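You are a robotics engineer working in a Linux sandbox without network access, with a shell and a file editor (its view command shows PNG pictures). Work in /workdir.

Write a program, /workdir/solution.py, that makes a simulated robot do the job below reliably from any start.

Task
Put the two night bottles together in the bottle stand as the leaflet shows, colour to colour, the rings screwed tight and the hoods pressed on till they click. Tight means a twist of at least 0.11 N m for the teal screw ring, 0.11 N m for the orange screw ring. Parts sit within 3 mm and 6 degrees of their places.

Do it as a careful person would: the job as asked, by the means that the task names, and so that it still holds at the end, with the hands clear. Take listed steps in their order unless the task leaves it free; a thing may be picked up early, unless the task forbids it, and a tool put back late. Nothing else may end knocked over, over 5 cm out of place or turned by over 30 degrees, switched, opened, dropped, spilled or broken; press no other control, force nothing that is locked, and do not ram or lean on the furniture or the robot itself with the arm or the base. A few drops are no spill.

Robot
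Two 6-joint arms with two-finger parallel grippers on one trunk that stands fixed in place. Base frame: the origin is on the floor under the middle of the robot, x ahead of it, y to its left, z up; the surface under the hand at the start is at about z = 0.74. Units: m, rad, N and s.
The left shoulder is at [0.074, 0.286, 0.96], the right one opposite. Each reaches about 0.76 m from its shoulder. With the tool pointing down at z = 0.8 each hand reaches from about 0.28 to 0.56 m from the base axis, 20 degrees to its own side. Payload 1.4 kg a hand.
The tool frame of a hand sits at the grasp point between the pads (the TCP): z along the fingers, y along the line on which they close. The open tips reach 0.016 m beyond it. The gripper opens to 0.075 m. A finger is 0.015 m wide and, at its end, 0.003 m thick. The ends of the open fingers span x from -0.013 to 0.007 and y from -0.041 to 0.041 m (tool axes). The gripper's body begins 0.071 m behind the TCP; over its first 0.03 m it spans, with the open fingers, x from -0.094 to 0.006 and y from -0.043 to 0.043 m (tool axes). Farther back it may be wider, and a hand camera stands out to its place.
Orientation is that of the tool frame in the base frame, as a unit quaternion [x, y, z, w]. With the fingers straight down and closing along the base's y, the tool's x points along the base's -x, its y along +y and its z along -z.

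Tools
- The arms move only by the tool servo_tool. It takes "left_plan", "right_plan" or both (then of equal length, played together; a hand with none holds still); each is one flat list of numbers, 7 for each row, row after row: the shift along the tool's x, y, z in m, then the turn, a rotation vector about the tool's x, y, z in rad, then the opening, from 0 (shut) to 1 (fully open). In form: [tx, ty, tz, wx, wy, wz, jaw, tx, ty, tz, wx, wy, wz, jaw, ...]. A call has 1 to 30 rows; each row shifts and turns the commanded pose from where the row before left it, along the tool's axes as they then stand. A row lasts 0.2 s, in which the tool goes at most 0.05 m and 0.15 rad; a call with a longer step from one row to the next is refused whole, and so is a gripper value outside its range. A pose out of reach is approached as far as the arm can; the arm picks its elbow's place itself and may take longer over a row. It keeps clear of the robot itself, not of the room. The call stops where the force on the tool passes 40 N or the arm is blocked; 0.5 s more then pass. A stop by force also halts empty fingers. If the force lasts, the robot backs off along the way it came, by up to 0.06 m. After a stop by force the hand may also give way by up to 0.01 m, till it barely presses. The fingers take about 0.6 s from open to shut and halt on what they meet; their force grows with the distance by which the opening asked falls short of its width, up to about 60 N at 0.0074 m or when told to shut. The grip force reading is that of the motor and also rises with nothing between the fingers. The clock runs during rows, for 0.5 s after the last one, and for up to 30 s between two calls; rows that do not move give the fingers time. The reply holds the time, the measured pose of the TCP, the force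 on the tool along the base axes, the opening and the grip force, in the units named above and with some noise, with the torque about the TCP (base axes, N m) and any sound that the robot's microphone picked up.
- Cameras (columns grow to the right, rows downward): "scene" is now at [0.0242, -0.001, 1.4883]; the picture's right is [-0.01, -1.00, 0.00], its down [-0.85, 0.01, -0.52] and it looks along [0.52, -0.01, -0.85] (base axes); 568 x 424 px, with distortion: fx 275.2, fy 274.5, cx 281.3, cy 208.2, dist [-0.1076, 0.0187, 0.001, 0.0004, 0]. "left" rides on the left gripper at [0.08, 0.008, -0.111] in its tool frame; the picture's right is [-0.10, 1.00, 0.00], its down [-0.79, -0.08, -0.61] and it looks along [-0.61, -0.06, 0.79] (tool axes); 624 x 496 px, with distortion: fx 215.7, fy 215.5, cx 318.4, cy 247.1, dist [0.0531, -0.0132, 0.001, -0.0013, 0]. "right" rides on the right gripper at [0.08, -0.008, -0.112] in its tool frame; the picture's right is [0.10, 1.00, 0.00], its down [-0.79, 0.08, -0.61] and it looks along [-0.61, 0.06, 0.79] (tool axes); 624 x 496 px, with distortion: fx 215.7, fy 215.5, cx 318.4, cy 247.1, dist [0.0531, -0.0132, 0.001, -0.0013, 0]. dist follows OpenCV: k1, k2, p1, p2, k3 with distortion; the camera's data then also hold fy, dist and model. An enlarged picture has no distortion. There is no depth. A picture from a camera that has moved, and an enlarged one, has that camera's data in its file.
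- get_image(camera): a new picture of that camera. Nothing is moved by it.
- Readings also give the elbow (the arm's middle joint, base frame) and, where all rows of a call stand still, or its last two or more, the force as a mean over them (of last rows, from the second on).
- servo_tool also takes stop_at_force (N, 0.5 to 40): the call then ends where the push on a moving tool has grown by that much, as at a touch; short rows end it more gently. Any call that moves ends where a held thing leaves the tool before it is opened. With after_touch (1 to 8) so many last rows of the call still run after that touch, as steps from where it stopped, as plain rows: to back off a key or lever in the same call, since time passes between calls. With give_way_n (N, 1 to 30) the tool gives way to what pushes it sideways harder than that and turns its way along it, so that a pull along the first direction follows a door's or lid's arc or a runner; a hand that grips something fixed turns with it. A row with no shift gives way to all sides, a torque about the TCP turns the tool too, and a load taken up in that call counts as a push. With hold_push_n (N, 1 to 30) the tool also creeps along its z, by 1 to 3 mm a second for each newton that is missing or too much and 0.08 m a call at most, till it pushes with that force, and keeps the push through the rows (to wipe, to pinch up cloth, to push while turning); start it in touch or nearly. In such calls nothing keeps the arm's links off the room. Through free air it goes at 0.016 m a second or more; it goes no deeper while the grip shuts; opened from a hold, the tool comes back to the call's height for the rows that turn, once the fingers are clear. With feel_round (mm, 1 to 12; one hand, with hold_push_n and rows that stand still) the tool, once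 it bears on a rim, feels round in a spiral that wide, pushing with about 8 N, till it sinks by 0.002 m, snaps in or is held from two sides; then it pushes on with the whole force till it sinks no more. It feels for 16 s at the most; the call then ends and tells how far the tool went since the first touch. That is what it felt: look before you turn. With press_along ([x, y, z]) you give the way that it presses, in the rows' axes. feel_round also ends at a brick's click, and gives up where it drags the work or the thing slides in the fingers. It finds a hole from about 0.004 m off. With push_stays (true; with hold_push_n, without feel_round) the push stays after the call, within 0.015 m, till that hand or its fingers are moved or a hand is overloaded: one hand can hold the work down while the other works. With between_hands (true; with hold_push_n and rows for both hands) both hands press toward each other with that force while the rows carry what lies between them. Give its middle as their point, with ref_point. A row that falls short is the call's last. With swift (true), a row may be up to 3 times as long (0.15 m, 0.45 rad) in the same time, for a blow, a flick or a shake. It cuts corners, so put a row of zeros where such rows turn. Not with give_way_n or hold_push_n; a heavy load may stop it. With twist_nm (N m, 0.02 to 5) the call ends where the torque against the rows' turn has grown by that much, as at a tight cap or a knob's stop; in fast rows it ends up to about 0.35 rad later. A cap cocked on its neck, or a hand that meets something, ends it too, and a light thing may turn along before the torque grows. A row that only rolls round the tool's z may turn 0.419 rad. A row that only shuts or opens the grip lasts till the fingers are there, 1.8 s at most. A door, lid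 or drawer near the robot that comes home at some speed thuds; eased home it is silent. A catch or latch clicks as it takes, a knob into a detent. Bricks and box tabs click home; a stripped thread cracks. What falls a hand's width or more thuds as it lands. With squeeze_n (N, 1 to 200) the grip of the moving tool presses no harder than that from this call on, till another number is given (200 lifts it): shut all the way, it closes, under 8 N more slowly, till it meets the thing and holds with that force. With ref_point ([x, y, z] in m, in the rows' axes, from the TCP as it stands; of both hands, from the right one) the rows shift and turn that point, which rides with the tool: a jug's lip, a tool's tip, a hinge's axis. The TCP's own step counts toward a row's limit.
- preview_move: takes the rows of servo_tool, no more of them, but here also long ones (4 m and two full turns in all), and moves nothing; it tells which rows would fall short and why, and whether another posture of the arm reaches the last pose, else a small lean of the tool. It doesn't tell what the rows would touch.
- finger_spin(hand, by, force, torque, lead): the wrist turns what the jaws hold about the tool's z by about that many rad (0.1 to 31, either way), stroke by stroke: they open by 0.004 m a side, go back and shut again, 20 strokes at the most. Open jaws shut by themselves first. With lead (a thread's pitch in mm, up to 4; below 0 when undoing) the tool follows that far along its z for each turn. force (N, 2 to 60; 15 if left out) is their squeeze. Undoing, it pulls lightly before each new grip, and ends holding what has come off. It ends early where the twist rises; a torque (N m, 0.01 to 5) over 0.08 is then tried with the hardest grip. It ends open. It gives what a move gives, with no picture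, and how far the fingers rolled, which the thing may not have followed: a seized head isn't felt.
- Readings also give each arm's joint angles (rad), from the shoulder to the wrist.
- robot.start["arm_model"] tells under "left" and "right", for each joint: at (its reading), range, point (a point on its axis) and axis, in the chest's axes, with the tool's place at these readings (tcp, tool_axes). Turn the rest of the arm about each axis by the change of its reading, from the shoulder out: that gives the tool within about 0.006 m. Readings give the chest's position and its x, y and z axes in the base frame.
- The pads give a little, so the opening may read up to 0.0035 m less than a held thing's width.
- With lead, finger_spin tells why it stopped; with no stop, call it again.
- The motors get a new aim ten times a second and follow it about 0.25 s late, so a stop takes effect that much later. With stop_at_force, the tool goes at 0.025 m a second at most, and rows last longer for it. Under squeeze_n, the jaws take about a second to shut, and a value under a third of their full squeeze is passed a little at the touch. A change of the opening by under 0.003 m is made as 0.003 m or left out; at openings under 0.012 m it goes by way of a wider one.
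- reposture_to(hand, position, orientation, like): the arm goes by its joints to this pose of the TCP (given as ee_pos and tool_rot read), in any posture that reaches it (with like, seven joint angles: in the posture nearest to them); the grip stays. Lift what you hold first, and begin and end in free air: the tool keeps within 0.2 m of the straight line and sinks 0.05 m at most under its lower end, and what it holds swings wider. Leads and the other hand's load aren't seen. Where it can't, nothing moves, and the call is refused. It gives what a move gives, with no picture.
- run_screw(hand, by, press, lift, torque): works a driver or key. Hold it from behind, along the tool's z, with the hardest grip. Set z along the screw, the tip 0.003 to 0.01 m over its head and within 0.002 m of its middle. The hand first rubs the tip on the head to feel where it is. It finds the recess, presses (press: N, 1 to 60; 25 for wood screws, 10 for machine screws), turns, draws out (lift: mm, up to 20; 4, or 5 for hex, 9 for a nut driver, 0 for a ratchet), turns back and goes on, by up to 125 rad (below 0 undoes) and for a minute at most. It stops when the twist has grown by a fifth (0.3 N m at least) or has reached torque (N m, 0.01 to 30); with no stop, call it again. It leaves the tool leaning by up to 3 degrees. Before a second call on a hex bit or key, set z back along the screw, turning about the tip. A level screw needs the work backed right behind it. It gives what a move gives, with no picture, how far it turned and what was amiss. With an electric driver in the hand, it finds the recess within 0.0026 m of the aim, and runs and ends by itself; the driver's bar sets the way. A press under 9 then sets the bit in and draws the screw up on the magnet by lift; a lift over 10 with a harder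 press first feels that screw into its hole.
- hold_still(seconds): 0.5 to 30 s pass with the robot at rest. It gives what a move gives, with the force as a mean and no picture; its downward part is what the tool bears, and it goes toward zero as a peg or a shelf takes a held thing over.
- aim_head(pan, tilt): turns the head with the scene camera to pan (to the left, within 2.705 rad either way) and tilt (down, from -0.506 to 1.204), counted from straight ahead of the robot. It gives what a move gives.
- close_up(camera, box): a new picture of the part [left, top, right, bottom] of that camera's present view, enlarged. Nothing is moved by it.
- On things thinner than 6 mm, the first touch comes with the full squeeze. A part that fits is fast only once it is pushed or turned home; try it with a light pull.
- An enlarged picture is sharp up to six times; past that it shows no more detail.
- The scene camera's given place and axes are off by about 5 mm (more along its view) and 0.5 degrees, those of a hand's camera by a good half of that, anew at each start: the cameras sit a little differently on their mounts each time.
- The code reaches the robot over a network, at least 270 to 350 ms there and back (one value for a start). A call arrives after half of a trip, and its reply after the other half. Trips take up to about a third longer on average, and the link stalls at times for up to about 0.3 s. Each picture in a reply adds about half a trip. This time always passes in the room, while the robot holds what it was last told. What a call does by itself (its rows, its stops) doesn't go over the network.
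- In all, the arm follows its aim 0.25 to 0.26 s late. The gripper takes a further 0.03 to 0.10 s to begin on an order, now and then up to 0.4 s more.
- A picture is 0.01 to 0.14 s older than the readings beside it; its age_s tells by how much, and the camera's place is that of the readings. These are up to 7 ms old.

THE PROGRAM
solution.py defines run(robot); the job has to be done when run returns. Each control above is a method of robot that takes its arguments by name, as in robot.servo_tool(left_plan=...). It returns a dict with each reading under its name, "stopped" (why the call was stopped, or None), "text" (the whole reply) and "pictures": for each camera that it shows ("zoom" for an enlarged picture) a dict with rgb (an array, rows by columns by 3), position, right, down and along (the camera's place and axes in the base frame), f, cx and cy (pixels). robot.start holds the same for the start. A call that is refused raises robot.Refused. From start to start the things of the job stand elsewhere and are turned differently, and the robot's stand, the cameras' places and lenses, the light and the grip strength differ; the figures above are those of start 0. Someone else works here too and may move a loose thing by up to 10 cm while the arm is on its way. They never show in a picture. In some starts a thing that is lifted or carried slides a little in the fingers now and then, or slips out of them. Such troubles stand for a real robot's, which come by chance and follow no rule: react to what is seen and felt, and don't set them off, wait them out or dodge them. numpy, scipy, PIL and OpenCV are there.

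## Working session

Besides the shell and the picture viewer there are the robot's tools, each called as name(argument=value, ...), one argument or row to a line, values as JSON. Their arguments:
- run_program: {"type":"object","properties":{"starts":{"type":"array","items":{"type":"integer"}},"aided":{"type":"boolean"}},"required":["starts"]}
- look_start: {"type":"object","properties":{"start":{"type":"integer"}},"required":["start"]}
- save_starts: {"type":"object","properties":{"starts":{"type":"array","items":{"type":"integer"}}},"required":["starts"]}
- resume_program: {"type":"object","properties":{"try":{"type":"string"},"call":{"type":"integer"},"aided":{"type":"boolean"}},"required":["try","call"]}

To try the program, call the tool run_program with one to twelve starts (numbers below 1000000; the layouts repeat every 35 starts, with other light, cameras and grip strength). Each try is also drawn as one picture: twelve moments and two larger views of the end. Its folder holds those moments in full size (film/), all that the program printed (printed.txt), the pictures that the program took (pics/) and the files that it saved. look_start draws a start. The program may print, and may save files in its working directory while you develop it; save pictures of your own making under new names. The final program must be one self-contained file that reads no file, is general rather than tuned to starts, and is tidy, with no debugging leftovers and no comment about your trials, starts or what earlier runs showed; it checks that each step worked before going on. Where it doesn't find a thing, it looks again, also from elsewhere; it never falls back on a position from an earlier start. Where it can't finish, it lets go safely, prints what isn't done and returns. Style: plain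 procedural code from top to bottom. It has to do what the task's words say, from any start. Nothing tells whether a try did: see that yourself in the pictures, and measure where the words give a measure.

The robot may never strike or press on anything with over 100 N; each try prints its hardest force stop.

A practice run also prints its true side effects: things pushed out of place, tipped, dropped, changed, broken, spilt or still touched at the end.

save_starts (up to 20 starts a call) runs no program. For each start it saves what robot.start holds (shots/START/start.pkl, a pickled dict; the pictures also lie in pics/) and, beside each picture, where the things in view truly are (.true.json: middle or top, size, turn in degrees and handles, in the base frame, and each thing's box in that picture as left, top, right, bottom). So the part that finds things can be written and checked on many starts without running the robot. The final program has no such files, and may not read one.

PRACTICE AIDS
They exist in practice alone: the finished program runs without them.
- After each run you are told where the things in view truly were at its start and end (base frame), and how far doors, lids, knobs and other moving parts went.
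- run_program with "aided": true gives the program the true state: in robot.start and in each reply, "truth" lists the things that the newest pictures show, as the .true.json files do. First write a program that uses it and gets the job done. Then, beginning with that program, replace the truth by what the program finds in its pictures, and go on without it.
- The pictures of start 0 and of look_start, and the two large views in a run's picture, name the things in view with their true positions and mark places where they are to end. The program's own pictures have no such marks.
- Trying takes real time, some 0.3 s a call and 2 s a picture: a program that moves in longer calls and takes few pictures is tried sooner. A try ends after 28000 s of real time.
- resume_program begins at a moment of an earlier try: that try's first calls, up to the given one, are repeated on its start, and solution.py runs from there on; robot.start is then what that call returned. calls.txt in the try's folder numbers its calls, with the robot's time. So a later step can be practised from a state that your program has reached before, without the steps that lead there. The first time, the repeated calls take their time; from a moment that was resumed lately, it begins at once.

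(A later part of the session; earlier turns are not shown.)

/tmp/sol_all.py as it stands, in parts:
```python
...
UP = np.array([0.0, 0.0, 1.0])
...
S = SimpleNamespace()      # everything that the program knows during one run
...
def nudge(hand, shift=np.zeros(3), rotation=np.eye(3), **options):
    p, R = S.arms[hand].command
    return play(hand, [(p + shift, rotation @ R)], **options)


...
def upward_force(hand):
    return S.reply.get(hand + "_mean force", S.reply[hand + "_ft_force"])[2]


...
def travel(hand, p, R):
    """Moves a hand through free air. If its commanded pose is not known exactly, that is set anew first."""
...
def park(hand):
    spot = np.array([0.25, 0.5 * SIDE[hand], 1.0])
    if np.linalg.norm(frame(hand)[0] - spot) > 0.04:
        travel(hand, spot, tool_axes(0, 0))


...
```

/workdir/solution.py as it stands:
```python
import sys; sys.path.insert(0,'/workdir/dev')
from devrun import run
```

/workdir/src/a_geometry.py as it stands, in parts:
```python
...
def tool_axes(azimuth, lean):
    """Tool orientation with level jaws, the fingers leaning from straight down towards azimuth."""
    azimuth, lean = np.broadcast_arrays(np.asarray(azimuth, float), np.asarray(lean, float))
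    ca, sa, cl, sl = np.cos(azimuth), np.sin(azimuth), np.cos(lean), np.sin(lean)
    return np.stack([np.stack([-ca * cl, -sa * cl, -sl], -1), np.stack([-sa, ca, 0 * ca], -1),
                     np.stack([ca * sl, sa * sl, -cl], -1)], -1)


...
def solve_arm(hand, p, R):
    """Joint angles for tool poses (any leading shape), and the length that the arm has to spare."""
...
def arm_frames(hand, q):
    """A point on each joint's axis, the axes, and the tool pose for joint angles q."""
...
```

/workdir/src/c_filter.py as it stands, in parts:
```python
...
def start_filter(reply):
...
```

```bash
cd /workdir; grep -v "check left\|check right\|unloaded" runs/024_start2/log.txt | cut -c1-235 | sed -n '/screw_on orange ring/,/#543/p' | head -52
```

```text
#511 CHECKPOINT screw_on orange ring t 1034.4 cpu 38
#511 strokes left [ 36.  30. 120.]
#512  travel right [250.0, -500.0, 1000.0] miss [-8.0, -2.4, -1.3] F [2.9, -2.7, 1.8] T [0.04, -0.04, 0.04] o 0.0747/0.1
#513  travel left [503.8, 42.3, 922.1] miss [-0.6, 3.5, 1.8] F [6.4, -5.2, 0.9] T [-0.08, 0.06, -0.06] o 0.0749/0.1
#515  travel right [451.5, -279.4, 940.0] miss [-1.7, -2.1, 0.4] F [-2.6, 0.8, -0.4] T [-0.04, 0.1, -0.03] o 0.0747/0.0
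#516  watch True
#521   appr 12.0 True miss [0.2, 0.3, -0.7] rot 0.2 F [-0.4, 0.7, 1.6] T [0.02, 0.02, -0.04] o 0.0749/0.2
#523  look orange ring obot:0.56/0 otea:0.38/2 orin:0.72/5 | osoc:0.94/3 obot:0.52/2 orin:0.86/3 x [-0.1, 0.4, 94.5] [-0.0, 0.0] true [509, 43, 857] t0 est-true [0.1, 2.9, -1.5]
#529   appr 0 True miss [-0.4, 0.1, 0.7] rot 0.2 F [-2.8, 2.5, 0.5] T [0.03, -0.01, 0.08] o 0.0749/0.1
#530   jaws 0 F [-2.8, 2.1, 0.8] T [-0.03, -0.01, 0.01] o 0.0496/39.4
#531   press [512.1, 46.1, 866.3] F [-1.3, -1.3, 14.0] T [0.17, 0.04, 0.0] o 0.0492/38.7
#532   TEXT stopped in row 16 (left hand): the torque grew by the amount asked; the commanded pose is now the measured one
#533   press [538.8, 16.6, 858.6] F [-2.4, 1.4, 12.1] T [0.09, 0.35, 0.1] o 0.0486/35.1
#534   unload from [547.0, 9.9, 855.7] F [-5.6, 1.6, 17.8] T [-0.16, 0.25, 0.26] o 0.0486/35.0
#536   jaws 75.0 F [-4.2, -1.3, 2.5] T [-0.1, 0.05, 0.06] o 0.0747/0.5
#537   rise F [-2.6, -1.3, 0.4] T [-0.1, 0.02, 0.08] o 0.0747/1.0
#539  look orange ring obot:0.13/6! otea:0.44/4 orin:0.12/2! | osoc:0.15/1! obot:0.18/0! orin:0.15/6! x [-0.1, 0.4, 93.6] [-0.0, 0.0] true [526, 1, 843] t46 est-true [-16.7, 44.8, 11.6]
#542  look orange ring obot:0.20/0! otea:0.25/8! orin:0.20/10! | osoc:0.16/8! obot:0.25/9! orin:0.08/0! x [-0.1, 0.4, 93.6] [-0.0, 0.0] true [560, 166, 852] t0 est-true [-50.7, -120.2, 2.6]
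#542 PRINT the orange ring does not show on its bottle
#543 CHECKPOINT screw_on orange ring t 1108.8 cpu 40
#557 CHECKPOINT screw_on orange ring t 1140.1 cpu 42
#557 strokes left [ 36.  40. 130.]
#558  travel right [250.0, -500.0, 1000.0] miss [-5.9, -2.3, -4.8] F [3.2, -2.5, 1.3] T [0.03, -0.04, 0.05] o 0.0747/0.1
#559  travel left [511.6, 69.0, 919.8] miss [0.2, 1.0, -0.6] F [-5.2, 5.0, -1.1] T [-0.07, 0.04, -0.05] o 0.0747/0.1
#560  search left missing ['teal socket', 'orange socket']
#561  travel right [444.3, -340.1, 940.0] miss [1.3, -0.8, -1.1] F [-4.0, 1.3, -0.6] T [-0.07, 0.06, -0.04] o 0.0747/0.2
#562  watch True
#566   appr 12.0 True miss [0.9, 0.0, 2.4] rot 0.4 F [6.1, -5.0, 0.2] T [0.04, 0.02, 0.06] o 0.0747/0.0
#568  look orange ring  |  x [-0.0, 0.4, 93.6] [-0.0, 0.0] 
#568 PRINT the orange ring does not show on its bottle
#568 CHECKPOINT screw_on orange ring t 1164.2 cpu 43
#568 strokes left [ 36.  40. 130.]
#569  travel right [250.0, -500.0, 1000.0] miss [-5.7, -2.5, -5.6] F [3.0, -2.1, 1.7] T [0.01, -0.07, 0.06] o 0.0747/0.0
#570  travel left [512.7, 69.7, 919.9] miss [-0.3, 1.3, -0.6] F [-4.1, 3.8, -1.4] T [-0.05, -0.01, 0.0] o 0.0747/0.1
#572  travel right [444.3, -340.2, 940.0] miss [1.1, -1.4, -0.3] F [-4.8, 1.7, -1.0] T [-0.05, 0.04, -0.03] o 0.0747/0.1
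#573  watch True
#579   appr 12.0 True miss [0.3, -0.0, -0.1] rot 0.3 F [1.0, -0.4, 1.4] T [-0.01, 0.1, -0.02] o 0.0747/0.1
#581  look orange ring  |  x [-0.0, 0.4, 93.6] [-0.0, 0.0] 
#581 PRINT the orange ring does not show on its bottle
#581 CHECKPOINT screw_on orange ring t 1193.0 cpu 43
#581 strokes left [ 36.  40. 130.]
#582  travel right [250.0, -500.0, 1000.0] miss [-5.4, -2.5, -6.1] F [2.3, -2.3, 0.9] T [0.02, -0.02, 0.04] o 0.0747/0.0
#583  travel left [512.7, 69.6, 919.9] miss [-0.9, 0.5, -0.4] F [-4.8, 4.0, -1.4] T [-0.02, -0.01, -0.03] o 0.0747/0.0
#585  travel right [444.2, -340.3, 940.0] miss [0.5, -0.1, -0.0] F [-4.4, 1.6, -1.2] T [-0.05, 0.08, -0.02] o 0.0747/0.0
#586  watch True
#591   appr 12.0 True miss [0.5, 1.7, -0.4] rot 0.4 F [-0.1, 0.4, 2.0] T [0.0, 0.1, -0.02] o 0.0747/0.1
#593  look orange ring  |  x [-0.0, 0.4, 93.6] [-0.0, 0.0] 
#593 PRINT the orange ring does not show on its bottle
#594  travel left [250.0, 500.0, 1000.0] miss [0.7, -1.3, 1.0] F [2.9, 2.5, 1.6] T [0.04, 0.01, 0.02] o 0.0747/0.1
#595  travel right [250.0, -500.0, 1000.0] miss [-4.5, -2.6, -5.5] F [3.4, -2.2, 1.4] T [-0.01, -0.06, 0.04] o 0.0747/0.1
#595 PRINT Not done: orange ring, teal hood, orange hood
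#595 END t 1233.3 cpu 44
```

```bash
cd /workdir && awk '/^#53[1-4] /,/^right_ee_pos/' runs/024_start2/texts.txt | grep -v "right_\|opening\|gripper" | cut -c1-330; grep -h "strokes\|unload from\|  press " runs/024_start{1,2,4}/log.txt | cut -c1-100 | head -70
```

```text
#531 servo_tool {'left_plan': (10, [0.0, 0.0, 0.0, 0.0, 0.0, 0.0], 0.0), 'hold_push_n': 16, 'press_along': [0.5851945446428529, 0.054782317050422115, 0.8090403220228465]}
time_s: 1080.4
left_ee_pos: [0.5107, 0.035, 0.8708]
left_tool_rot: [-0.249, 0.907, 0.062, 0.334]
left_ft_force: [-1.8, -0.6, 15.5]
left_mean force: [-1.26, -1.34, 14.0]
left_ft_torque: [0.17, 0.04, 0.0]
left_joint angles: [0.653, 0.801, 0.0, 1.199, 0.784, 2.178, 1.075]
left_elbow: [0.2269, 0.1731, 1.1439]
#532 servo_tool {'left_plan': (19, [-0.0028, 0.0149, -0.0022, 1.0154, -0.0095, 1.4171], 0.0), 'twist_nm': 0.15, 'hold_push_n': 16, 'press_along': [0.5877852522924731, 0.0, 0.8090169943749475]}
time_s: 1087.8
left_ee_pos: [0.5286, 0.0182, 0.8767]
left_tool_rot: [0.385, 0.828, -0.167, 0.372]
left_ft_force: [1.9, -0.2, 5.2]
left_ft_torque: [0.18, 0.24, -0.11]
left_joint angles: [0.478, 0.623, 0.0, 1.606, 0.11, 1.293, -0.274]
left_elbow: [0.2149, 0.2199, 1.1739]
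#533 servo_tool {'left_plan': (10, [0.0, 0.0, 0.0, 0.0, 0.0, 0.0], 0.0), 'hold_push_n': 16, 'press_along': [0.7445609460024277, -0.009887189250481376, 0.667481266536144]}
time_s: 1090.8
left_ee_pos: [0.5381, 0.0103, 0.8688]
left_tool_rot: [0.373, 0.817, -0.179, 0.402]
left_ft_force: [-3.8, 1.3, 14.9]
left_mean force: [-2.41, 1.42, 12.11]
left_ft_torque: [0.09, 0.35, 0.1]
left_joint angles: [0.478, 0.651, 0.0, 1.644, -0.031, 1.281, -0.241]
left_elbow: [0.2199, 0.217, 1.17]
#534 servo_tool {'left_plan': (5, [0.0005, 0.0029, 0.0004, 0.2023, 0.1621, 0.2632], 0.0), 'hold_push_n': 16, 'press_along': [0.5877852522924731, 0.0, 0.8090169943749475]}
time_s: 1092.7
left_ee_pos: [0.547, 0.0041, 0.8648]
left_tool_rot: [0.504, 0.775, -0.195, 0.328]
left_ft_force: [-5.6, 1.6, 17.8]
left_ft_torque: [-0.16, 0.25, 0.26]
left_joint angles: [0.456, 0.806, 0.0, 1.29, 0.377, 1.127, -0.539]
left_elbow: [0.249, 0.207, 1.1429]
#58   unload from [324.3, 89.6, 823.0] F [-0.7, 1.0, 4.3] T [-0.01, -0.02, -0.04] o 0.0519/22.1
#115   unload from [423.1, 46.2, 823.1] F [-1.0, -1.4, 1.7] T [-0.06, 0.07, 0.01] o 0.051/21.5
#166   unload from [319.2, 86.5, 878.3] F [-0.3, -0.1, 3.2] T [-0.09, 0.06, 0.04] o 0.021/12.1
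#212   unload from [417.6, 50.3, 871.3] F [-0.1, -0.2, 2.1] T [0.05, 0.05, 0.0] o 0.0213/12.5
#268   unload from [316.0, 89.9, 873.0] F [1.5, 3.5, 4.1] T [-0.05, 0.03, -0.05] o 0.0307/9.8
#317   unload from [421.2, 48.0, 871.7] F [0.8, -0.3, 2.1] T [0.06, 0.03, 0.01] o 0.0307/11.0
#364   unload from [319.9, 92.7, 868.8] F [-0.2, -0.1, 3.9] T [0.08, 0.0, -0.01] o 0.0497/14.2
#368 strokes left [  0.  50. 180.]
#384   press [318.3, 91.2, 866.2] F [-0.1, 3.0, 15.4] T [0.14, 0.03, 0.02] o 0.0486/33.3
#385   unload from [319.1, 91.3, 866.5] F [-1.6, -2.7, 14.8] T [-0.13, 0.06, 0.04] o 0.0486/33.4
#397   press [316.9, 90.0, 864.3] F [-0.4, 3.2, 15.5] T [0.05, -0.11, 0.02] o 0.0494/35.9
#398   unload from [317.6, 92.7, 864.1] F [-1.0, -3.9, 17.4] T [-0.05, 0.32, 0.03] o 0.049/33.8
#410 strokes left [  0.  50. 180.]
#428   press [317.6, 90.4, 863.3] F [0.4, 2.4, 16.0] T [0.03, -0.12, 0.01] o 0.0496/36.6
#430   unload from [316.6, 92.4, 862.0] F [0.5, -4.9, 18.0] T [0.03, 0.41, 0.38] o 0.0487/31.9
#442 strokes left [  0.  50. 180.]
#461 strokes left [  0.  50. 180.]
#480   press [316.7, 90.1, 861.9] F [0.6, 2.7, 16.5] T [0.09, -0.02, 0.0] o 0.0484/36.5
#482   press [317.7, 89.4, 862.2] F [2.6, 0.8, 16.0] T [0.3, 0.07, -0.09] o 0.0484/36.4
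#483   unload from [318.0, 89.0, 862.3] F [-0.3, 3.3, 15.5] T [-0.05, -0.08, 0.44] o 0.0484/36.0
#543   unload from [419.9, 44.0, 872.1] F [1.8, 1.8, 1.3] T [-0.01, 0.04, 0.04] o 0.0503/14.5
#547 strokes left [ 10.  50. 170.]
#567 strokes left [ 10.  50. 170.]
#591   press [420.4, 45.8, 869.6] F [0.2, 0.2, 14.9] T [0.12, -0.04, 0.02] o 0.0491/35.9
#592   unload from [422.7, 46.2, 864.9] F [-4.9, 2.3, 15.1] T [-0.07, 0.02, 0.04] o 0.0484/33.0
#607   press [420.2, 47.7, 867.0] F [0.5, -0.6, 15.0] T [0.26, 0.22, 0.04] o 0.0484/36.4
#608   unload from [423.1, 47.8, 866.1] F [0.0, -0.5, 17.6] T [-0.09, 0.05, 0.08] o 0.0484/36.7
#625   press [422.1, 47.2, 865.7] F [1.5, -1.1, 15.5] T [0.09, -0.01, 0.0] o 0.0484/36.5
#626   unload from [423.7, 46.9, 864.0] F [-3.9, 1.9, 14.0] T [-0.06, -0.01, 0.23] o 0.0484/35.8
#637   press [420.7, 45.9, 866.3] F [2.2, -1.3, 14.8] T [0.14, 0.12, -0.01] o 0.0472/30.3
#638   unload from [418.1, 44.9, 871.1] F [0.4, 0.5, 2.5] T [-0.02, 0.08, -0.04] o 0.028/26.7
#653   press [421.0, 46.3, 861.0] F [-0.0, 0.2, 14.9] T [0.16, 0.03, -0.01] o 0.0489/36.2
#655   press [421.3, 45.2, 860.3] F [1.9, -1.1, 15.5] T [0.2, 0.04, -0.04] o 0.0486/33.9
#656   unload from [420.7, 45.2, 860.0] F [-1.7, 1.0, 15.4] T [0.14, 0.01, 0.32] o 0.0484/33.8
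#716   unload from [315.6, 91.9, 877.4] F [-0.6, 0.6, 17.0] T [0.2, 0.12, 0.01] o 0.0547/40.5
#777   unload from [420.4, 46.7, 876.5] F [-1.6, -1.1, 18.5] T [-0.24, 0.21, -0.07] o 0.0549/41.1
#54   unload from [514.0, 156.1, 823.3] F [-1.8, 0.8, 1.1] T [-0.04, 0.03, 0.01] o 0.0515/21.5
#105   unload from [509.2, 43.4, 822.5] F [-3.3, -2.7, 3.1] T [-0.05, 0.08, 0.0] o 0.0517/21.7
#175   unload from [509.8, 159.2, 871.9] F [-1.7, 0.5, 1.2] T [0.0, 0.07, 0.01] o 0.0211/12.1
#229   unload from [508.7, 47.5, 871.9] F [-0.2, 0.2, 1.9] T [0.02, 0.06, 0.01] o 0.0213/12.3
#271   unload from [511.1, 157.5, 877.9] F [-0.4, 0.3, 1.8] T [0.07, 0.06, 0.04] o 0.0306/10.4
#319   unload from [508.2, 47.5, 875.2] F [3.4, -2.1, 1.2] T [-0.04, 0.09, 0.01] o 0.031/9.8
#368   unload from [510.6, 157.7, 873.5] F [-0.9, 0.2, 1.8] T [0.07, 0.04, 0.04] o 0.0503/11.9
#372 strokes left [ 20.  50. 140.]
#394   press [509.3, 156.5, 868.3] F [-1.8, 0.1, 14.4] T [-0.03, 0.02, 0.02] o 0.0486/38.9
#395   unload from [510.2, 158.4, 866.4] F [-5.0, 1.4, 15.1] T [-0.12, 0.16, 0.08] o 0.0485/37.7
#418   press [507.7, 156.9, 867.7] F [-2.1, 0.2, 15.5] T [0.07, 0.14, 0.03] o 0.0486/38.9
#419   unload from [509.0, 157.5, 865.2] F [-5.5, 1.6, 16.3] T [-0.07, 0.19, 0.06] o 0.0485/38.4
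#435   press [508.1, 158.0, 866.4] F [-2.4, 0.2, 15.2] T [0.06, 0.06, 0.01] o 0.0486/38.9
#436   unload from [509.1, 159.0, 863.9] F [-5.5, 1.6, 16.4] T [-0.1, 0.22, 0.08] o 0.0486/38.1
#452   press [507.9, 157.3, 865.1] F [-1.0, -0.3, 15.0] T [0.1, 0.12, 0.03] o 0.0486/39.7
#454   press [508.3, 157.8, 864.3] F [-0.3, 0.9, 15.5] T [0.02, 0.13, -0.04] o 0.0485/39.3
#455   unload from [509.7, 157.8, 864.0] F [-6.5, 1.8, 16.8] T [-0.03, 0.05, 0.41] o 0.0485/39.1
#507   unload from [506.6, 47.4, 869.8] F [5.4, -3.2, 1.7] T [0.09, 0.07, 0.0] o 0.0498/9.9
#511 strokes left [ 36.  30. 120.]
#531   press [512.1, 46.1, 866.3] F [-1.3, -1.3, 14.0] T [0.17, 0.04, 0.0] o 0.0492/38.7
#533   press [538.8, 16.6, 858.6] F [-2.4, 1.4, 12.1] T [0.09, 0.35, 0.1] o 0.0486/35.1
#534   unload from [547.0, 9.9, 855.7] F [-5.6, 1.6, 17.8] T [-0.16, 0.25, 0.26] o 0.0486/35.0
#543 strokes left [ 36.  30. 120.]
#557 strokes left [ 36.  40. 130.]
#568 strokes left [ 36.  40. 130.]
#581 strokes left [ 36.  40. 130.]
#54   unload from [390.5, 111.7, 821.6] F [-1.0, 0.9, 4.1] T [-0.01, 0.15, -0.04] o 0.0522/22.6
#104   unload from [494.5, 157.0, 822.0] F [1.1, -0.6, 5.0] T [0.02, 0.01, 0.07] o 0.0511/22.4
#155   unload from [392.7, 107.8, 873.2] F [-1.8, -2.5, 1.1] T [-0.07, 0.04, -0.02] o 0.0209/14.9
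#202   unload from [490.8, 159.4, 872.7] F [-0.2, 0.2, 1.7] T [0.0, 0.06, -0.04] o 0.0209/13.5
#247   unload from [391.2, 110.8, 880.5] F [-0.8, -0.0, 3.6] T [0.07, -0.01, -0.03] o 0.0306/9.0
#298   unload from [483.9, 162.3, 875.9] F [-0.0, -0.2, 2.3] T [0.02, 0.07, 0.03] o 0.0308/6.7
#346   unload from [392.5, 110.0, 869.3] F [-1.1, 0.9, 2.2] T [-0.02, 0.1, -0.02] o 0.0505/9.9
#350 strokes left [  0.  60. 180.]
```

```bash
cd /workdir && cat > dev/stiff0.py <<'EOF'
from load import *
def run(robot):
    S.robot=robot;start_filter(robot.start);out=[]
    park('right');a=S.arms['left']
    def rec(tag): out.append((tag,a.command,a.read,S.reply['left_ft_torque'],S.reply.get('left_mean force'),S.reply['time_s']))
    for k,(xy,az,l) in enumerate((((.42,.45),.4,0),((.42,.45),.4,.35),((.42,.45),-.7,.35),((.56,.48),.35,.2),((.56,.48),.35,.63),((.56,.48),1.3,.63))):
        a.jaw=0.1;a.astray=True
        travel('left',np.array([*xy,.80]),tool_axes(az,l));nudge('left',-UP*.03,step=.01)
        for i in range(30):
            nudge('left',-UP*.004,step=.002,rest=3);rec(k)
            if upward_force('left')>22: break
        for j in range(i+1):
            nudge('left',UP*.004,step=.002,rest=3);rec(k)
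        nudge('left',UP*.04,step=.01)
    pickle.dump(out,open('fric.pkl','wb'))
EOF
printf "import sys; sys.path.insert(0,'/workdir/dev')\nfrom stiff0 import run\n" > solution.py
```

```text
(no output)
```

run_program(
  starts=[6,41],
  aided=true,
)

```text
start 6: the program ran to its end; ended at 237 s after 113 calls; force stops 0; side effects: none; picture: runs/025_start6/film.png
truly, at the start (base frame, m): bottle stand middle [0.335, -0.059, 0.758], turned 94.0 degrees; teal wide bottle middle [0.491, 0.241, 0.79], turned -48.0 degrees; vent tube middle [0.478, 0.069, 0.779], turned -115.0 degrees; wide teat middle [0.407, 0.168, 0.759], turned -179.0 degrees; orange wide bottle middle [0.468, -0.18, 0.79], turned 3.0 degrees; vent tube middle [0.384, -0.259, 0.779], turned 138.0 degrees; wide teat middle [0.596, -0.344, 0.759], turned 55.0 degrees; teal screw ring middle [0.544, 0.332, 0.748], turned 0.0 degrees; teal bottle hood middle [0.268, 0.271, 0.767], turned -89.0 degrees; orange screw ring middle [0.445, -0.286, 0.748], turned 44.0 degrees; orange bottle hood middle [0.619, -0.248, 0.767], turned 152.0 degrees
truly, at the end (base frame, m): bottle stand middle [0.335, -0.059, 0.758], turned 94.0 degrees; teal wide bottle middle [0.491, 0.241, 0.79], turned -48.0 degrees; vent tube middle [0.478, 0.069, 0.779], turned -115.0 degrees; wide teat middle [0.407, 0.168, 0.759], turned -179.0 degrees; orange wide bottle middle [0.468, -0.18, 0.79], turned 3.0 degrees; vent tube middle [0.384, -0.259, 0.779], turned 138.0 degrees; wide teat middle [0.596, -0.344, 0.759], turned 55.0 degrees; teal screw ring middle [0.544, 0.332, 0.748], turned 0.0 degrees; teal bottle hood middle [0.268, 0.271, 0.767], turned -89.0 degrees; orange screw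 ring middle [0.445, -0.286, 0.748], turned 44.0 degrees; orange bottle hood middle [0.619, -0.248, 0.767], turned 152.0 degrees

start 41: the program ran to its end; ended at 239 s after 113 calls; force stops 0; side effects: none; picture: runs/025_start41/film.png
truly, at the start (base frame, m): bottle stand middle [0.335, -0.059, 0.758], turned 94.0 degrees; teal wide bottle middle [0.491, 0.241, 0.79], turned -48.0 degrees; vent tube middle [0.478, 0.069, 0.779], turned -115.0 degrees; wide teat middle [0.407, 0.168, 0.759], turned -179.0 degrees; orange wide bottle middle [0.468, -0.18, 0.79], turned 3.0 degrees; vent tube middle [0.384, -0.259, 0.779], turned 138.0 degrees; wide teat middle [0.596, -0.344, 0.759], turned 55.0 degrees; teal screw ring middle [0.544, 0.332, 0.748], turned 0.0 degrees; teal bottle hood middle [0.268, 0.271, 0.767], turned -89.0 degrees; orange screw ring middle [0.445, -0.286, 0.748], turned 44.0 degrees; orange bottle hood middle [0.619, -0.248, 0.767], turned 152.0 degrees; tube holder middle [0.57, 0.0, 0.777], turned -90.0 degrees
truly, at the end (base frame, m): bottle stand middle [0.335, -0.059, 0.758], turned 94.0 degrees; teal wide bottle middle [0.491, 0.241, 0.79], turned -48.0 degrees; vent tube middle [0.478, 0.069, 0.779], turned -115.0 degrees; wide teat middle [0.407, 0.168, 0.759], turned -179.0 degrees; orange wide bottle middle [0.468, -0.18, 0.79], turned 3.0 degrees; vent tube middle [0.384, -0.259, 0.779], turned 138.0 degrees; wide teat middle [0.596, -0.344, 0.759], turned 55.0 degrees; teal screw ring middle [0.544, 0.332, 0.748], turned 0.0 degrees; teal bottle hood middle [0.268, 0.271, 0.767], turned -89.0 degrees; orange screw ring middle [0.445, -0.286, 0.748], turned 44.0 degrees; orange bottle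 hood middle [0.619, -0.248, 0.767], turned 152.0 degrees
```

```bash
cd /workdir && cat > dev/stiff1.py <<'EOF'
from load import *
for s in (6,):
    D=pickle.load(open(f'/workdir/runs/025_start{s}/fric.pkl','rb'))
    for i,(tag,cmd,read,T,F,t) in enumerate(D):
        if tag not in(0,1,4,5): continue
        qc=solve_arm('left',*cmd)[0];qr=solve_arm('left',*read)[0]
        pts,ax,p,R=arm_frames('left',qr);J=np.hstack([np.cross(ax,p-pts),ax]).T
        tau=J.T@np.r_[F,T];d=(cmd[0]-read[0])*1000
        if F[2]>1.5: print(tag,'e',np.round((qc-qr)[:5]*1000).astype(int),'tau',np.round(tau[:5],1),'dp',np.round(d,1),'F',np.round(F,1),'p',np.round(read[0]*1000,1))
EOF
cd dev && python3 stiff1.py
```

```text
0 e [-1  9 -4 -3 -5] tau [-0.1 -0.6 -0.   0.3  0.1] dp [ 0.5 -0.8 -3. ] F [-0.8 -0.   2. ] p [419.5 450.8 769. ]
0 e [-1  8 -5  0 -4] tau [-0.1 -0.7 -0.2  0.2  0. ] dp [ 0.6 -0.4 -2. ] F [-0.5  0.1  2.1] p [419.4 450.4 764. ]
0 e [ -1   9 -10   2  -4] tau [-0.  -0.   0.8  0.8  0. ] dp [ 1.7 -0.1 -1.5] F [-2.5 -0.9  1.7] p [418.3 450.1 759.5]
0 e [-1 10 -5 -2 -4] tau [-0.1 -0.6 -0.   0.3  0. ] dp [ 0.5 -0.3 -3. ] F [-1.  -0.1  2.1] p [419.5 450.3 757. ]
0 e [ -2  13  -2 -12  -4] tau [-0.3 -2.   0.4  1.5  0.2] dp [ 1.1 -0.1 -5. ] F [-4.5 -1.1  8. ] p [418.9 450.1 755. ]
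0 e [ -2  20   1 -23  -5] tau [-0.  -4.9 -2.1  0.8  0.1] dp [ 1.3  0.1 -8.4] F [-0.5 -0.  13.8] p [418.7 449.9 754.4]
0 e [ -3  23   9 -38  -7] tau [-0.3 -6.8 -2.7  1.2  0.2] dp [  1.1   0.1 -11.7] F [-1.8  0.3 19.1] p [418.9 449.9 753.7]
0 e [ -2  29  10 -50  -6] tau [-0.3 -9.7 -4.5  1.1  0.1] dp [  2.    0.3 -14.6] F [ 0.1  0.8 26. ] p [418.  449.7 752.6]
0 e [ -2  24   7 -37  -7] tau [-0.1 -8.5 -4.8  0.2  0.1] dp [  1.6  -0.3 -11.7] F [ 3.2  1.8 21.2] p [418.4 450.3 753.7]
0 e [ -2  19   2 -24  -7] tau [-0.1 -6.3 -4.1 -0.4  0. ] dp [ 1.2 -0.2 -8.5] F [ 4.1  2.1 14.8] p [418.8 450.2 754.5]
0 e [ -2  10   3 -16  -7] tau [-0.2 -3.9 -2.7 -0.4  0.1] dp [ 0.8 -0.4 -5.1] F [2.9 1.9 8.9] p [419.2 450.4 755.1]
0 e [-1  5 -1 -5 -6] tau [ 0.  -1.  -0.4  0.1  0. ] dp [ 0.9 -0.7 -2. ] F [-0.   0.1  2.6] p [419.1 450.7 756. ]
1 e [  2   5   3 -11  -3] tau [ 0.1 -0.8 -0.4  0.  -0. ] dp [ 0.7 -1.  -2.2] F [-0.1 -0.4  2.3] p [419.3 451.  768.2]
1 e [ 1  7 -3 -7 -3] tau [ 0.2 -0.9 -0.6 -0.1 -0.1] dp [ 1.6 -0.2 -1.7] F [ 0.3 -0.3  2.5] p [418.4 450.2 763.7]
1 e [ 2  3 -1 -7 -3] tau [ 0.1 -0.3  0.5  0.5 -0. ] dp [ 1.8 -0.6 -0.8] F [-1.7 -1.   2. ] p [418.2 450.6 758.8]
1 e [  1   7   2 -14  -1] tau [-0.2 -1.5  0.3  0.7  0.1] dp [ 1.4 -0.3 -2.4] F [-3.9 -1.2  6.3] p [418.6 450.3 756.4]
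1 e [  1  13   5 -28  -2] tau [-0.1 -5.8 -1.2  1.   0.1] dp [ 1.9 -0.3 -5. ] F [-6.9 -2.4 19.9] p [418.1 450.3 755. ]
1 e [  0  23   7 -40  -2] tau [-0.1 -9.5 -3.4  0.6  0. ] dp [ 2.1  0.3 -8.2] F [-6.6 -2.5 30. ] p [417.9 449.7 754.2]
1 e [  0  15   3 -25  -2] tau [-0.1 -6.6 -3.2 -0.1  0.1] dp [ 1.8  0.2 -5.1] F [-2.1 -0.5 19.6] p [418.2 449.8 755.1]
1 e [  0   7   0 -13  -1] tau [-0.1 -3.8 -2.2 -0.4  0. ] dp [ 1.5  0.1 -2.3] F [-0.1  0.1 10.6] p [418.5 449.9 756.3]
4 e [  1   0   6 -13   2] tau [-0.  -0.3  0.7  0.6 -0. ] dp [ 0.6  0.1 -0.6] F [-3.2 -1.1  2. ] p [559.4 479.9 766.6]
4 e [  1   5   3 -12   3] tau [-0.2 -1.2 -0.6 -0.1  0.1] dp [ 0.8 -0.2 -2. ] F [-0.4  0.2  2.7] p [559.2 480.2 764. ]
4 e [  1   6   2 -12   3] tau [-0.1 -1.1 -0.7 -0.2  0. ] dp [ 0.9  0.  -2.4] F [-0.2  0.3  2.4] p [559.1 480.  760.4]
4 e [  0   8   0 -17   2] tau [-0.2 -1.7  0.5  0.8  0. ] dp [ 1.9  0.7 -2.4] F [-5.7 -1.6  5.9] p [558.1 479.3 756.4]
4 e [  1  14   2 -25   2] tau [-0.2 -4.   0.   0.9  0. ] dp [ 1.9  0.2 -5.3] F [-9.1 -2.8 11.7] p [558.1 479.8 755.3]
4 e [  1  19   8 -41   3] tau [-0.2 -7.7 -0.8  1.2 -0.1] dp [ 1.9  0.7 -8. ] F [-14.4  -4.6  21.2] p [558.1 479.3 754. ]
4 e [  2  28   5 -46   4] tau [ -0.3 -10.9  -3.3   0.2  -0. ] dp [  2.5   0.4 -10.9] F [-12.   -3.7  27. ] p [557.5 479.6 752.9]
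4 e [ -1  20   6 -40   0] tau [-0.5 -8.7 -1.9  0.6  0.1] dp [ 1.8  1.3 -8. ] F [-12.8  -3.2  22.4] p [558.2 478.7 754. ]
4 e [  0  12   7 -32   1] tau [-0.2 -6.  -0.6  0.9 -0. ] dp [ 1.7  0.7 -5.1] F [-11.4  -3.6  16.5] p [558.3 479.3 755.1]
4 e [  1   4   9 -26   3] tau [-0.  -4.7 -2.2 -0.4 -0. ] dp [ 1.6  0.3 -2.2] F [-2.4 -0.6 10.4] p [558.4 479.7 756.2]
4 e [  1  -2   7 -16   1] tau [-0.2 -1.9 -1.2 -0.4  0.1] dp [1.3 0.2 0.6] F [-0.2  0.4  3.8] p [558.7 479.8 757.4]
5 e [ 1  8 -3 -3 10] tau [ 0.  -0.9 -0.3  0.1  0. ] dp [ 0.3  0.8 -2.3] F [-0.6 -0.3  2.1] p [559.7 479.2 768.3]
5 e [ 0  5 -1 -5 10] tau [-0.2 -0.6  0.1  0.3  0.1] dp [ 0.3  1.8 -1.3] F [-1.5 -0.1  1.8] p [559.7 478.2 763.3]
5 e [ 1  7  1 -6 10] tau [-0.1 -0.9 -0.4  0.1  0.1] dp [-0.2  0.7 -2.8] F [-0.4  0.   2.1] p [560.2 479.3 760.8]
5 e [ 0  7 -1 -4  5] tau [ 0.2 -2.1 -1.  -0.   0.1] dp [ 0.   0.9 -2.7] F [-0.6 -0.7  4.5] p [560.  479.1 756.7]
5 e [-1 14 -4 -9 -7] tau [ 0.7 -4.  -1.9 -0.2  0.2] dp [ 0.8 -0.4 -6. ] F [-0.8 -1.6  8.3] p [559.2 480.4 756. ]
5 e [ -3  18   2 -20 -13] tau [ 0.6 -5.1 -0.7  1.3  0.5] dp [ 0.8 -0.4 -9.2] F [-8.6 -4.2 13.5] p [559.2 480.4 755.2]
5 e [ -4  22   4 -30 -21] tau [ 1.6 -8.2 -2.5  1.   0.5] dp [  1.4  -0.9 -11.8] F [-7.6 -6.1 19.8] p [558.6 480.9 753.8]
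5 e [ -8  25  11 -42 -28] tau [  2.3 -10.3  -3.3   1.    0.6] dp [  1.1  -0.6 -14.9] F [-8.9 -7.8 24.5] p [558.9 480.6 752.9]
5 e [ -7  22   3 -26 -30] tau [ 2.9 -9.1 -4.1 -0.1  0.2] dp [  1.2  -1.  -12.1] F [-2.9 -6.8 19.7] p [558.8 481.  754.1]
5 e [ -6  15   3 -18 -26] tau [ 2.2 -6.9 -3.1 -0.1  0.1] dp [ 0.8 -1.2 -9. ] F [-2.4 -5.4 14.8] p [559.2 481.2 755. ]
5 e [ -5  10   2 -11 -22] tau [ 1.6 -4.7 -1.8  0.2  0.1] dp [ 0.5 -1.  -6.1] F [-2.8 -4.3 10.6] p [559.5 481.  756.1]
5 e [ -2   7  -5   2 -11] tau [ 1.7 -3.7 -2.6 -0.9 -0.2] dp [ 0.7 -1.1 -2.9] F [ 2.9 -2.4  6.3] p [559.3 481.1 756.9]
```

```bash
cd /workdir; ls; wc -l src/*.py dev/*.py; cat src/a_geometry.py
```

```text
dev
pics
runs
shots
solution.py
src
start0
v
   165 src/a_geometry.py
   232 src/b_vision.py
   207 src/c_filter.py
   160 src/d_motion.py
   223 src/e_search.py
   192 src/f_plan.py
   437 src/g_steps.py
    89 dev/base.py
    44 dev/calib1.py
    27 dev/calib2.py
    21 dev/col1.py
    35 dev/det1.py
    95 dev/devrun.py
     4 dev/ed.py
    50 dev/exp2.py
    27 dev/exp3.py
    16 dev/fing0.py
    54 dev/fing1.py
    19 dev/fric0.py
    11 dev/fric1.py
    18 dev/grip1.py
    31 dev/harness.py
    35 dev/kin0.py
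    35 dev/lay.py
     6 dev/leaf.py
    25 dev/load.py
    22 dev/mkstates.py
    37 dev/model1.py
    39 dev/model2.py
    13 dev/mont.py
    72 dev/ph1.py
    21 dev/plan1.py
    11 dev/plot.py
    15 dev/stiff0.py
     9 dev/stiff1.py
    14 dev/surv0.py
     7 dev/sv1.py
    13 dev/truth.py
    91 dev/vis0.py
  2622 total
"""Assemble two baby bottles in their stand: bottles, vent tubes, teats, screw rings, hoods.

Every part is a solid of revolution, found by fitting its outline in the pictures. One Kalman
filter holds the parts' poses together with the errors of the cameras and of the arms' readings.
"""
from contextlib import suppress
from types import SimpleNamespace

import cv2
import numpy as np
from scipy.spatial import ConvexHull
from scipy.spatial.transform import Rotation

# ---------------------------------------------------------------- dimensions

TABLE = 0.74
TABLE_AREA = (0.18, 0.85), (-0.62, 0.62)
LEAFLET = (0.15, 0.42, 0.26)        # how far it leans back, its width, its height
UP = np.array([0.0, 0.0, 1.0])
SIDE = {"left": 1, "right": -1}
OTHER = {"left": "right", "right": "left"}
COLOURS = ("teal", "orange")

# Profiles of the parts: (radius, height) in mm, from the foot outwards and up.
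PROFILES = {
    "socket": [(28, 12), (33.2, 12), (33.2, 36), (30.8, 36), (28, 33), (28, 12)],
    "bottle": [(0, 0), (25, 0), (27.5, 3), (27.5, 75), (20.5, 85), (20.5, 100), (0, 100)],
    "tube": [(0, 0), (3.3, 0), (5.8, 5), (5.8, 60.5), (16, 60.5), (17.6, 66.5), (21, 66.5), (21, 68.5),
             (11.2, 68.5), (11.2, 77.5), (10, 79), (0, 79)],
    "teat": [(0, 0), (21, 0), (21, 2.5), (15.8, 2.5), (15.4, 16), (12, 21.5), (5, 27), (4.3, 30),
             (5.5, 34), (4.5, 37), (2.5, 38), (0, 38)],
    "ring": [(22.5, 0), (28.5, 0), (28.5, 3.7), (25.3, 3.7), (24.2, 17), (17, 17), (17, 14),
             (22.5, 14), (22.5, 0)],
    "hood": [(0, 0), (29, 0), (29, 7), (28.3, 7.5), (27.3, 30), (24.6, 40), (22, 47), (17.4, 52),
             (12, 54), (0, 54)],
    "sleeve": [(7, 8), (10.6, 8), (10.6, 74), (7, 74), (7, 8)],
}
# The plates under the two sockets and the two sleeves: length, width, thickness, corner radius.
PLATES = {"socket": (0.21, 0.104, 0.012, 0.02), "sleeve": (0.124, 0.06, 0.008, 0.016)}
# How far a part that is not upright can be tilted when it is at rest (degrees).
TILTS = {"bottle": (90, 180), "tube": (76, 67, 136, 180), "teat": (114, 180), "ring": (180,), "hood": (92, 180)}
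CLEAR_ABOVE = {"bottle": 80}        # the glass neck's rim is too faint beside its thread to be of use
PRINTED_LINES = {"bottle": [(27.5, 19), (27.5, 57), (27.5, 70)]}

# How a part is gripped: the fingertips' height over its foot, its width there, the squeeze in N.
GRIPS = {"bottle": (0.055, 0.055, 25), "tube": (0.0706, 0.0224, 15), "teat": (0.005, 0.0316, 7),
         "ring": (0.0073, 0.0503, 15), "hood": (0.014, 0.056, 18)}
SOFT = ("bottle", "teat", "hood")
# Where a part goes, in the leaflet's order: onto what, its foot's height over that one's foot, how far
# it reaches over what is there, and how much of that way is a close fit.
SEATS = {"bottle": ("socket", 0.012, 0.024, 0.024), "tube": ("bottle", 0.0335, 0.0665, 0.007),
         "teat": ("bottle", 0.102, 0.011, 0.011), "ring": ("bottle", 0.0955, 0.045, 0.01),
         "hood": ("bottle", 0.095, 0.045, 0.014)}
THREAD_PITCH, TIGHT_HEIGHT = 0.004, 0.091

# The arm: link lengths (m), joint ranges (rad), and the hand camera's place in the tool frame.
UPPER_ARM, FOREARM, FOREARM_BEND = 0.264, np.hypot(0.245, 0.06), np.arctan2(0.06, 0.245)
WRIST_LINK, WRIST_TO_TCP = 0.074, np.array([0.044, 0.0, 0.1663])
JOINT_LOW = np.array([-2.58, -1.536, 0.035, -1.536, 0.035, -2.059])
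JOINT_HIGH = np.array([3.02, 2.059, 3.054, 1.536, 3.107, 2.059])
OPEN = 0.075

# The gripper as convex pieces, each a list of slabs (z, x from, x to, y from, y to) in mm.
# A finger's y counts outwards from its pad.
FINGER_PIECES = [[(16, -5, 6.5, 0, 2.7), (-12, -30, 6.5, 0, 7.7)],
                 [(-12, -30, 6.5, 0, 7.7), (-36, -58, 7, 0, 18)],
                 [(-36, -58, 7, 0, 18), (-45, -94, 7, 0, 25), (-66, -94, 7, 0, 28)]]
BODY_PIECES = [[(-57, -94, 6, -44, 44), (-102, -94, 6, -44, 44)],
               [(-102, -74, -14, -30, 30), (-200, -74, -14, -30, 30)],
               [(-105, -15, 80, -12, 12), (-125, -15, 80, -12, 12)],
               [(-98, 92, 97, -26, 26), (-116, 68, 111, -26, 26), (-142, 68, 78, -26, 26)]]
# A finger's outline as the hand's camera sees it.
FINGER_OUTLINE = np.array([(-29.8, 0.8, -12.3), (-14.4, -0.1, 4.8), (-4.6, 0, 15.6), (5.5, 0, 15.5),
                           (6.1, 2.7, 16.1), (6.3, 7.6, -11.9), (6.6, 15.4, -31.4)]) / 1000

S = SimpleNamespace()      # everything that the program knows during one run


# ---------------------------------------------------------------- rotations and kinematics

def unit(v):
    return v / (np.linalg.norm(v, axis=-1, keepdims=True) + 1e-12)


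def rot(vector):
    return cv2.Rodrigues(np.asarray(vector, float))[0]


def rotvec(R):
    return Rotation.from_matrix(R).as_rotvec()


def turn_onto(a, b):
    """The smallest rotation that takes direction a to direction b."""
    axis = np.cross(a, b)
    return rot(unit(axis) * np.arctan2(np.linalg.norm(axis), a @ b))


def about(point, R=np.eye(3)):
    """Maps a shift and a turn about point, in the axes R, to a twist about the base origin."""
    M = np.kron(np.eye(2), R)
    M[:3, 3:] = np.cross(point, R.T).T
    return M


def tool_axes(azimuth, lean):
    """Tool orientation with level jaws, the fingers leaning from straight down towards azimuth."""
    azimuth, lean = np.broadcast_arrays(np.asarray(azimuth, float), np.asarray(lean, float))
    ca, sa, cl, sl = np.cos(azimuth), np.sin(azimuth), np.cos(lean), np.sin(lean)
    return np.stack([np.stack([-ca * cl, -sa * cl, -sl], -1), np.stack([-sa, ca, 0 * ca], -1),
                     np.stack([ca * sl, sa * sl, -cl], -1)], -1)


def shoulder(hand):
    return np.array([0.06, 0.3 * SIDE[hand], 0.96])


def solve_arm(hand, p, R):
    """Joint angles for tool poses (any leading shape), and the length that the arm has to spare."""
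    side, z = SIDE[hand], R[..., 2]
    wrist = p - R @ WRIST_TO_TCP - shoulder(hand)
    yaw = np.arctan2(wrist[..., 1], wrist[..., 0])
    out = np.stack([np.cos(yaw), np.sin(yaw), 0 * yaw], -1)
    pitch = np.arctan2((z * out).sum(-1), z[..., 2]) % (2 * np.pi)
    u = np.hypot(wrist[..., 0], wrist[..., 1]) - 0.02 - WRIST_LINK * np.sin(pitch)
    v = wrist[..., 2] - WRIST_LINK * np.cos(pitch)
    span = np.hypot(u, v)
    bend = np.arccos(np.clip((span ** 2 - UPPER_ARM ** 2 - FOREARM ** 2) / (2 * UPPER_ARM * FOREARM), -1, 1))
    lift = np.arctan2(u, v) - np.arctan2(FOREARM * np.sin(bend), UPPER_ARM + FOREARM * np.cos(bend))
    elbow = bend + FOREARM_BEND
    swing = np.pi / 2 + side * np.arcsin(np.clip((z * np.cross(UP, out)).sum(-1), -1, 1))
    zero = np.cos(pitch)[..., None] * out - np.sin(pitch)[..., None] * UP
    roll = -side * np.arctan2((R[..., 0] * np.cross(z, zero)).sum(-1), (R[..., 0] * zero).sum(-1))
    return np.stack([-side * yaw, lift, elbow, pitch - lift - elbow, swing, roll], -1), UPPER_ARM + FOREARM - span


def arm_frames(hand, q):
    """A point on each joint's axis, the axes, and the tool pose for joint angles q."""
    side = SIDE[hand]
    out = np.array([np.cos(q[0]), -side * np.sin(q[0]), 0.0])
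    across = np.cross(UP, out)
    pitch = q[1] + q[2] + q[3]
    upper, fore, link, zero = (np.sin(a) * out + np.cos(a) * UP
                               for a in (q[1], q[1] + q[2] - FOREARM_BEND, pitch, pitch + np.pi / 2))
    points = np.cumsum([shoulder(hand), 0.02 * out, UPPER_ARM * upper, FOREARM * fore,
                        WRIST_LINK * link, np.zeros(3)], axis=0)
    z = np.sin(q[4]) * link - side * np.cos(q[4]) * across
    x = np.cos(q[5]) * zero - side * np.sin(q[5]) * np.cross(z, zero)
    R = np.stack([x, np.cross(z, x), z], -1)
    axes = np.array([-side * UP, across, across, across, -side * zero, -side * z])
    return points, axes, points[5] + R @ WRIST_TO_TCP, R


def slab_corners(slabs):
    return np.array([(x, y, z) for z, x0, x1, y0, y1 in slabs for x in (x0, x1) for y in (y0, y1)]) / 1000


def gripper_faces(opening):
    """Face equations of the gripper's convex pieces in the tool frame."""
    pieces = [slab_corners(slabs) for slabs in BODY_PIECES]
    pieces += [(slab_corners(slabs) + [0, opening / 2, 0]) * [1, side, 1]
               for slabs in FINGER_PIECES for side in (1, -1)]
    return [ConvexHull(piece).equations for piece in pieces]
```

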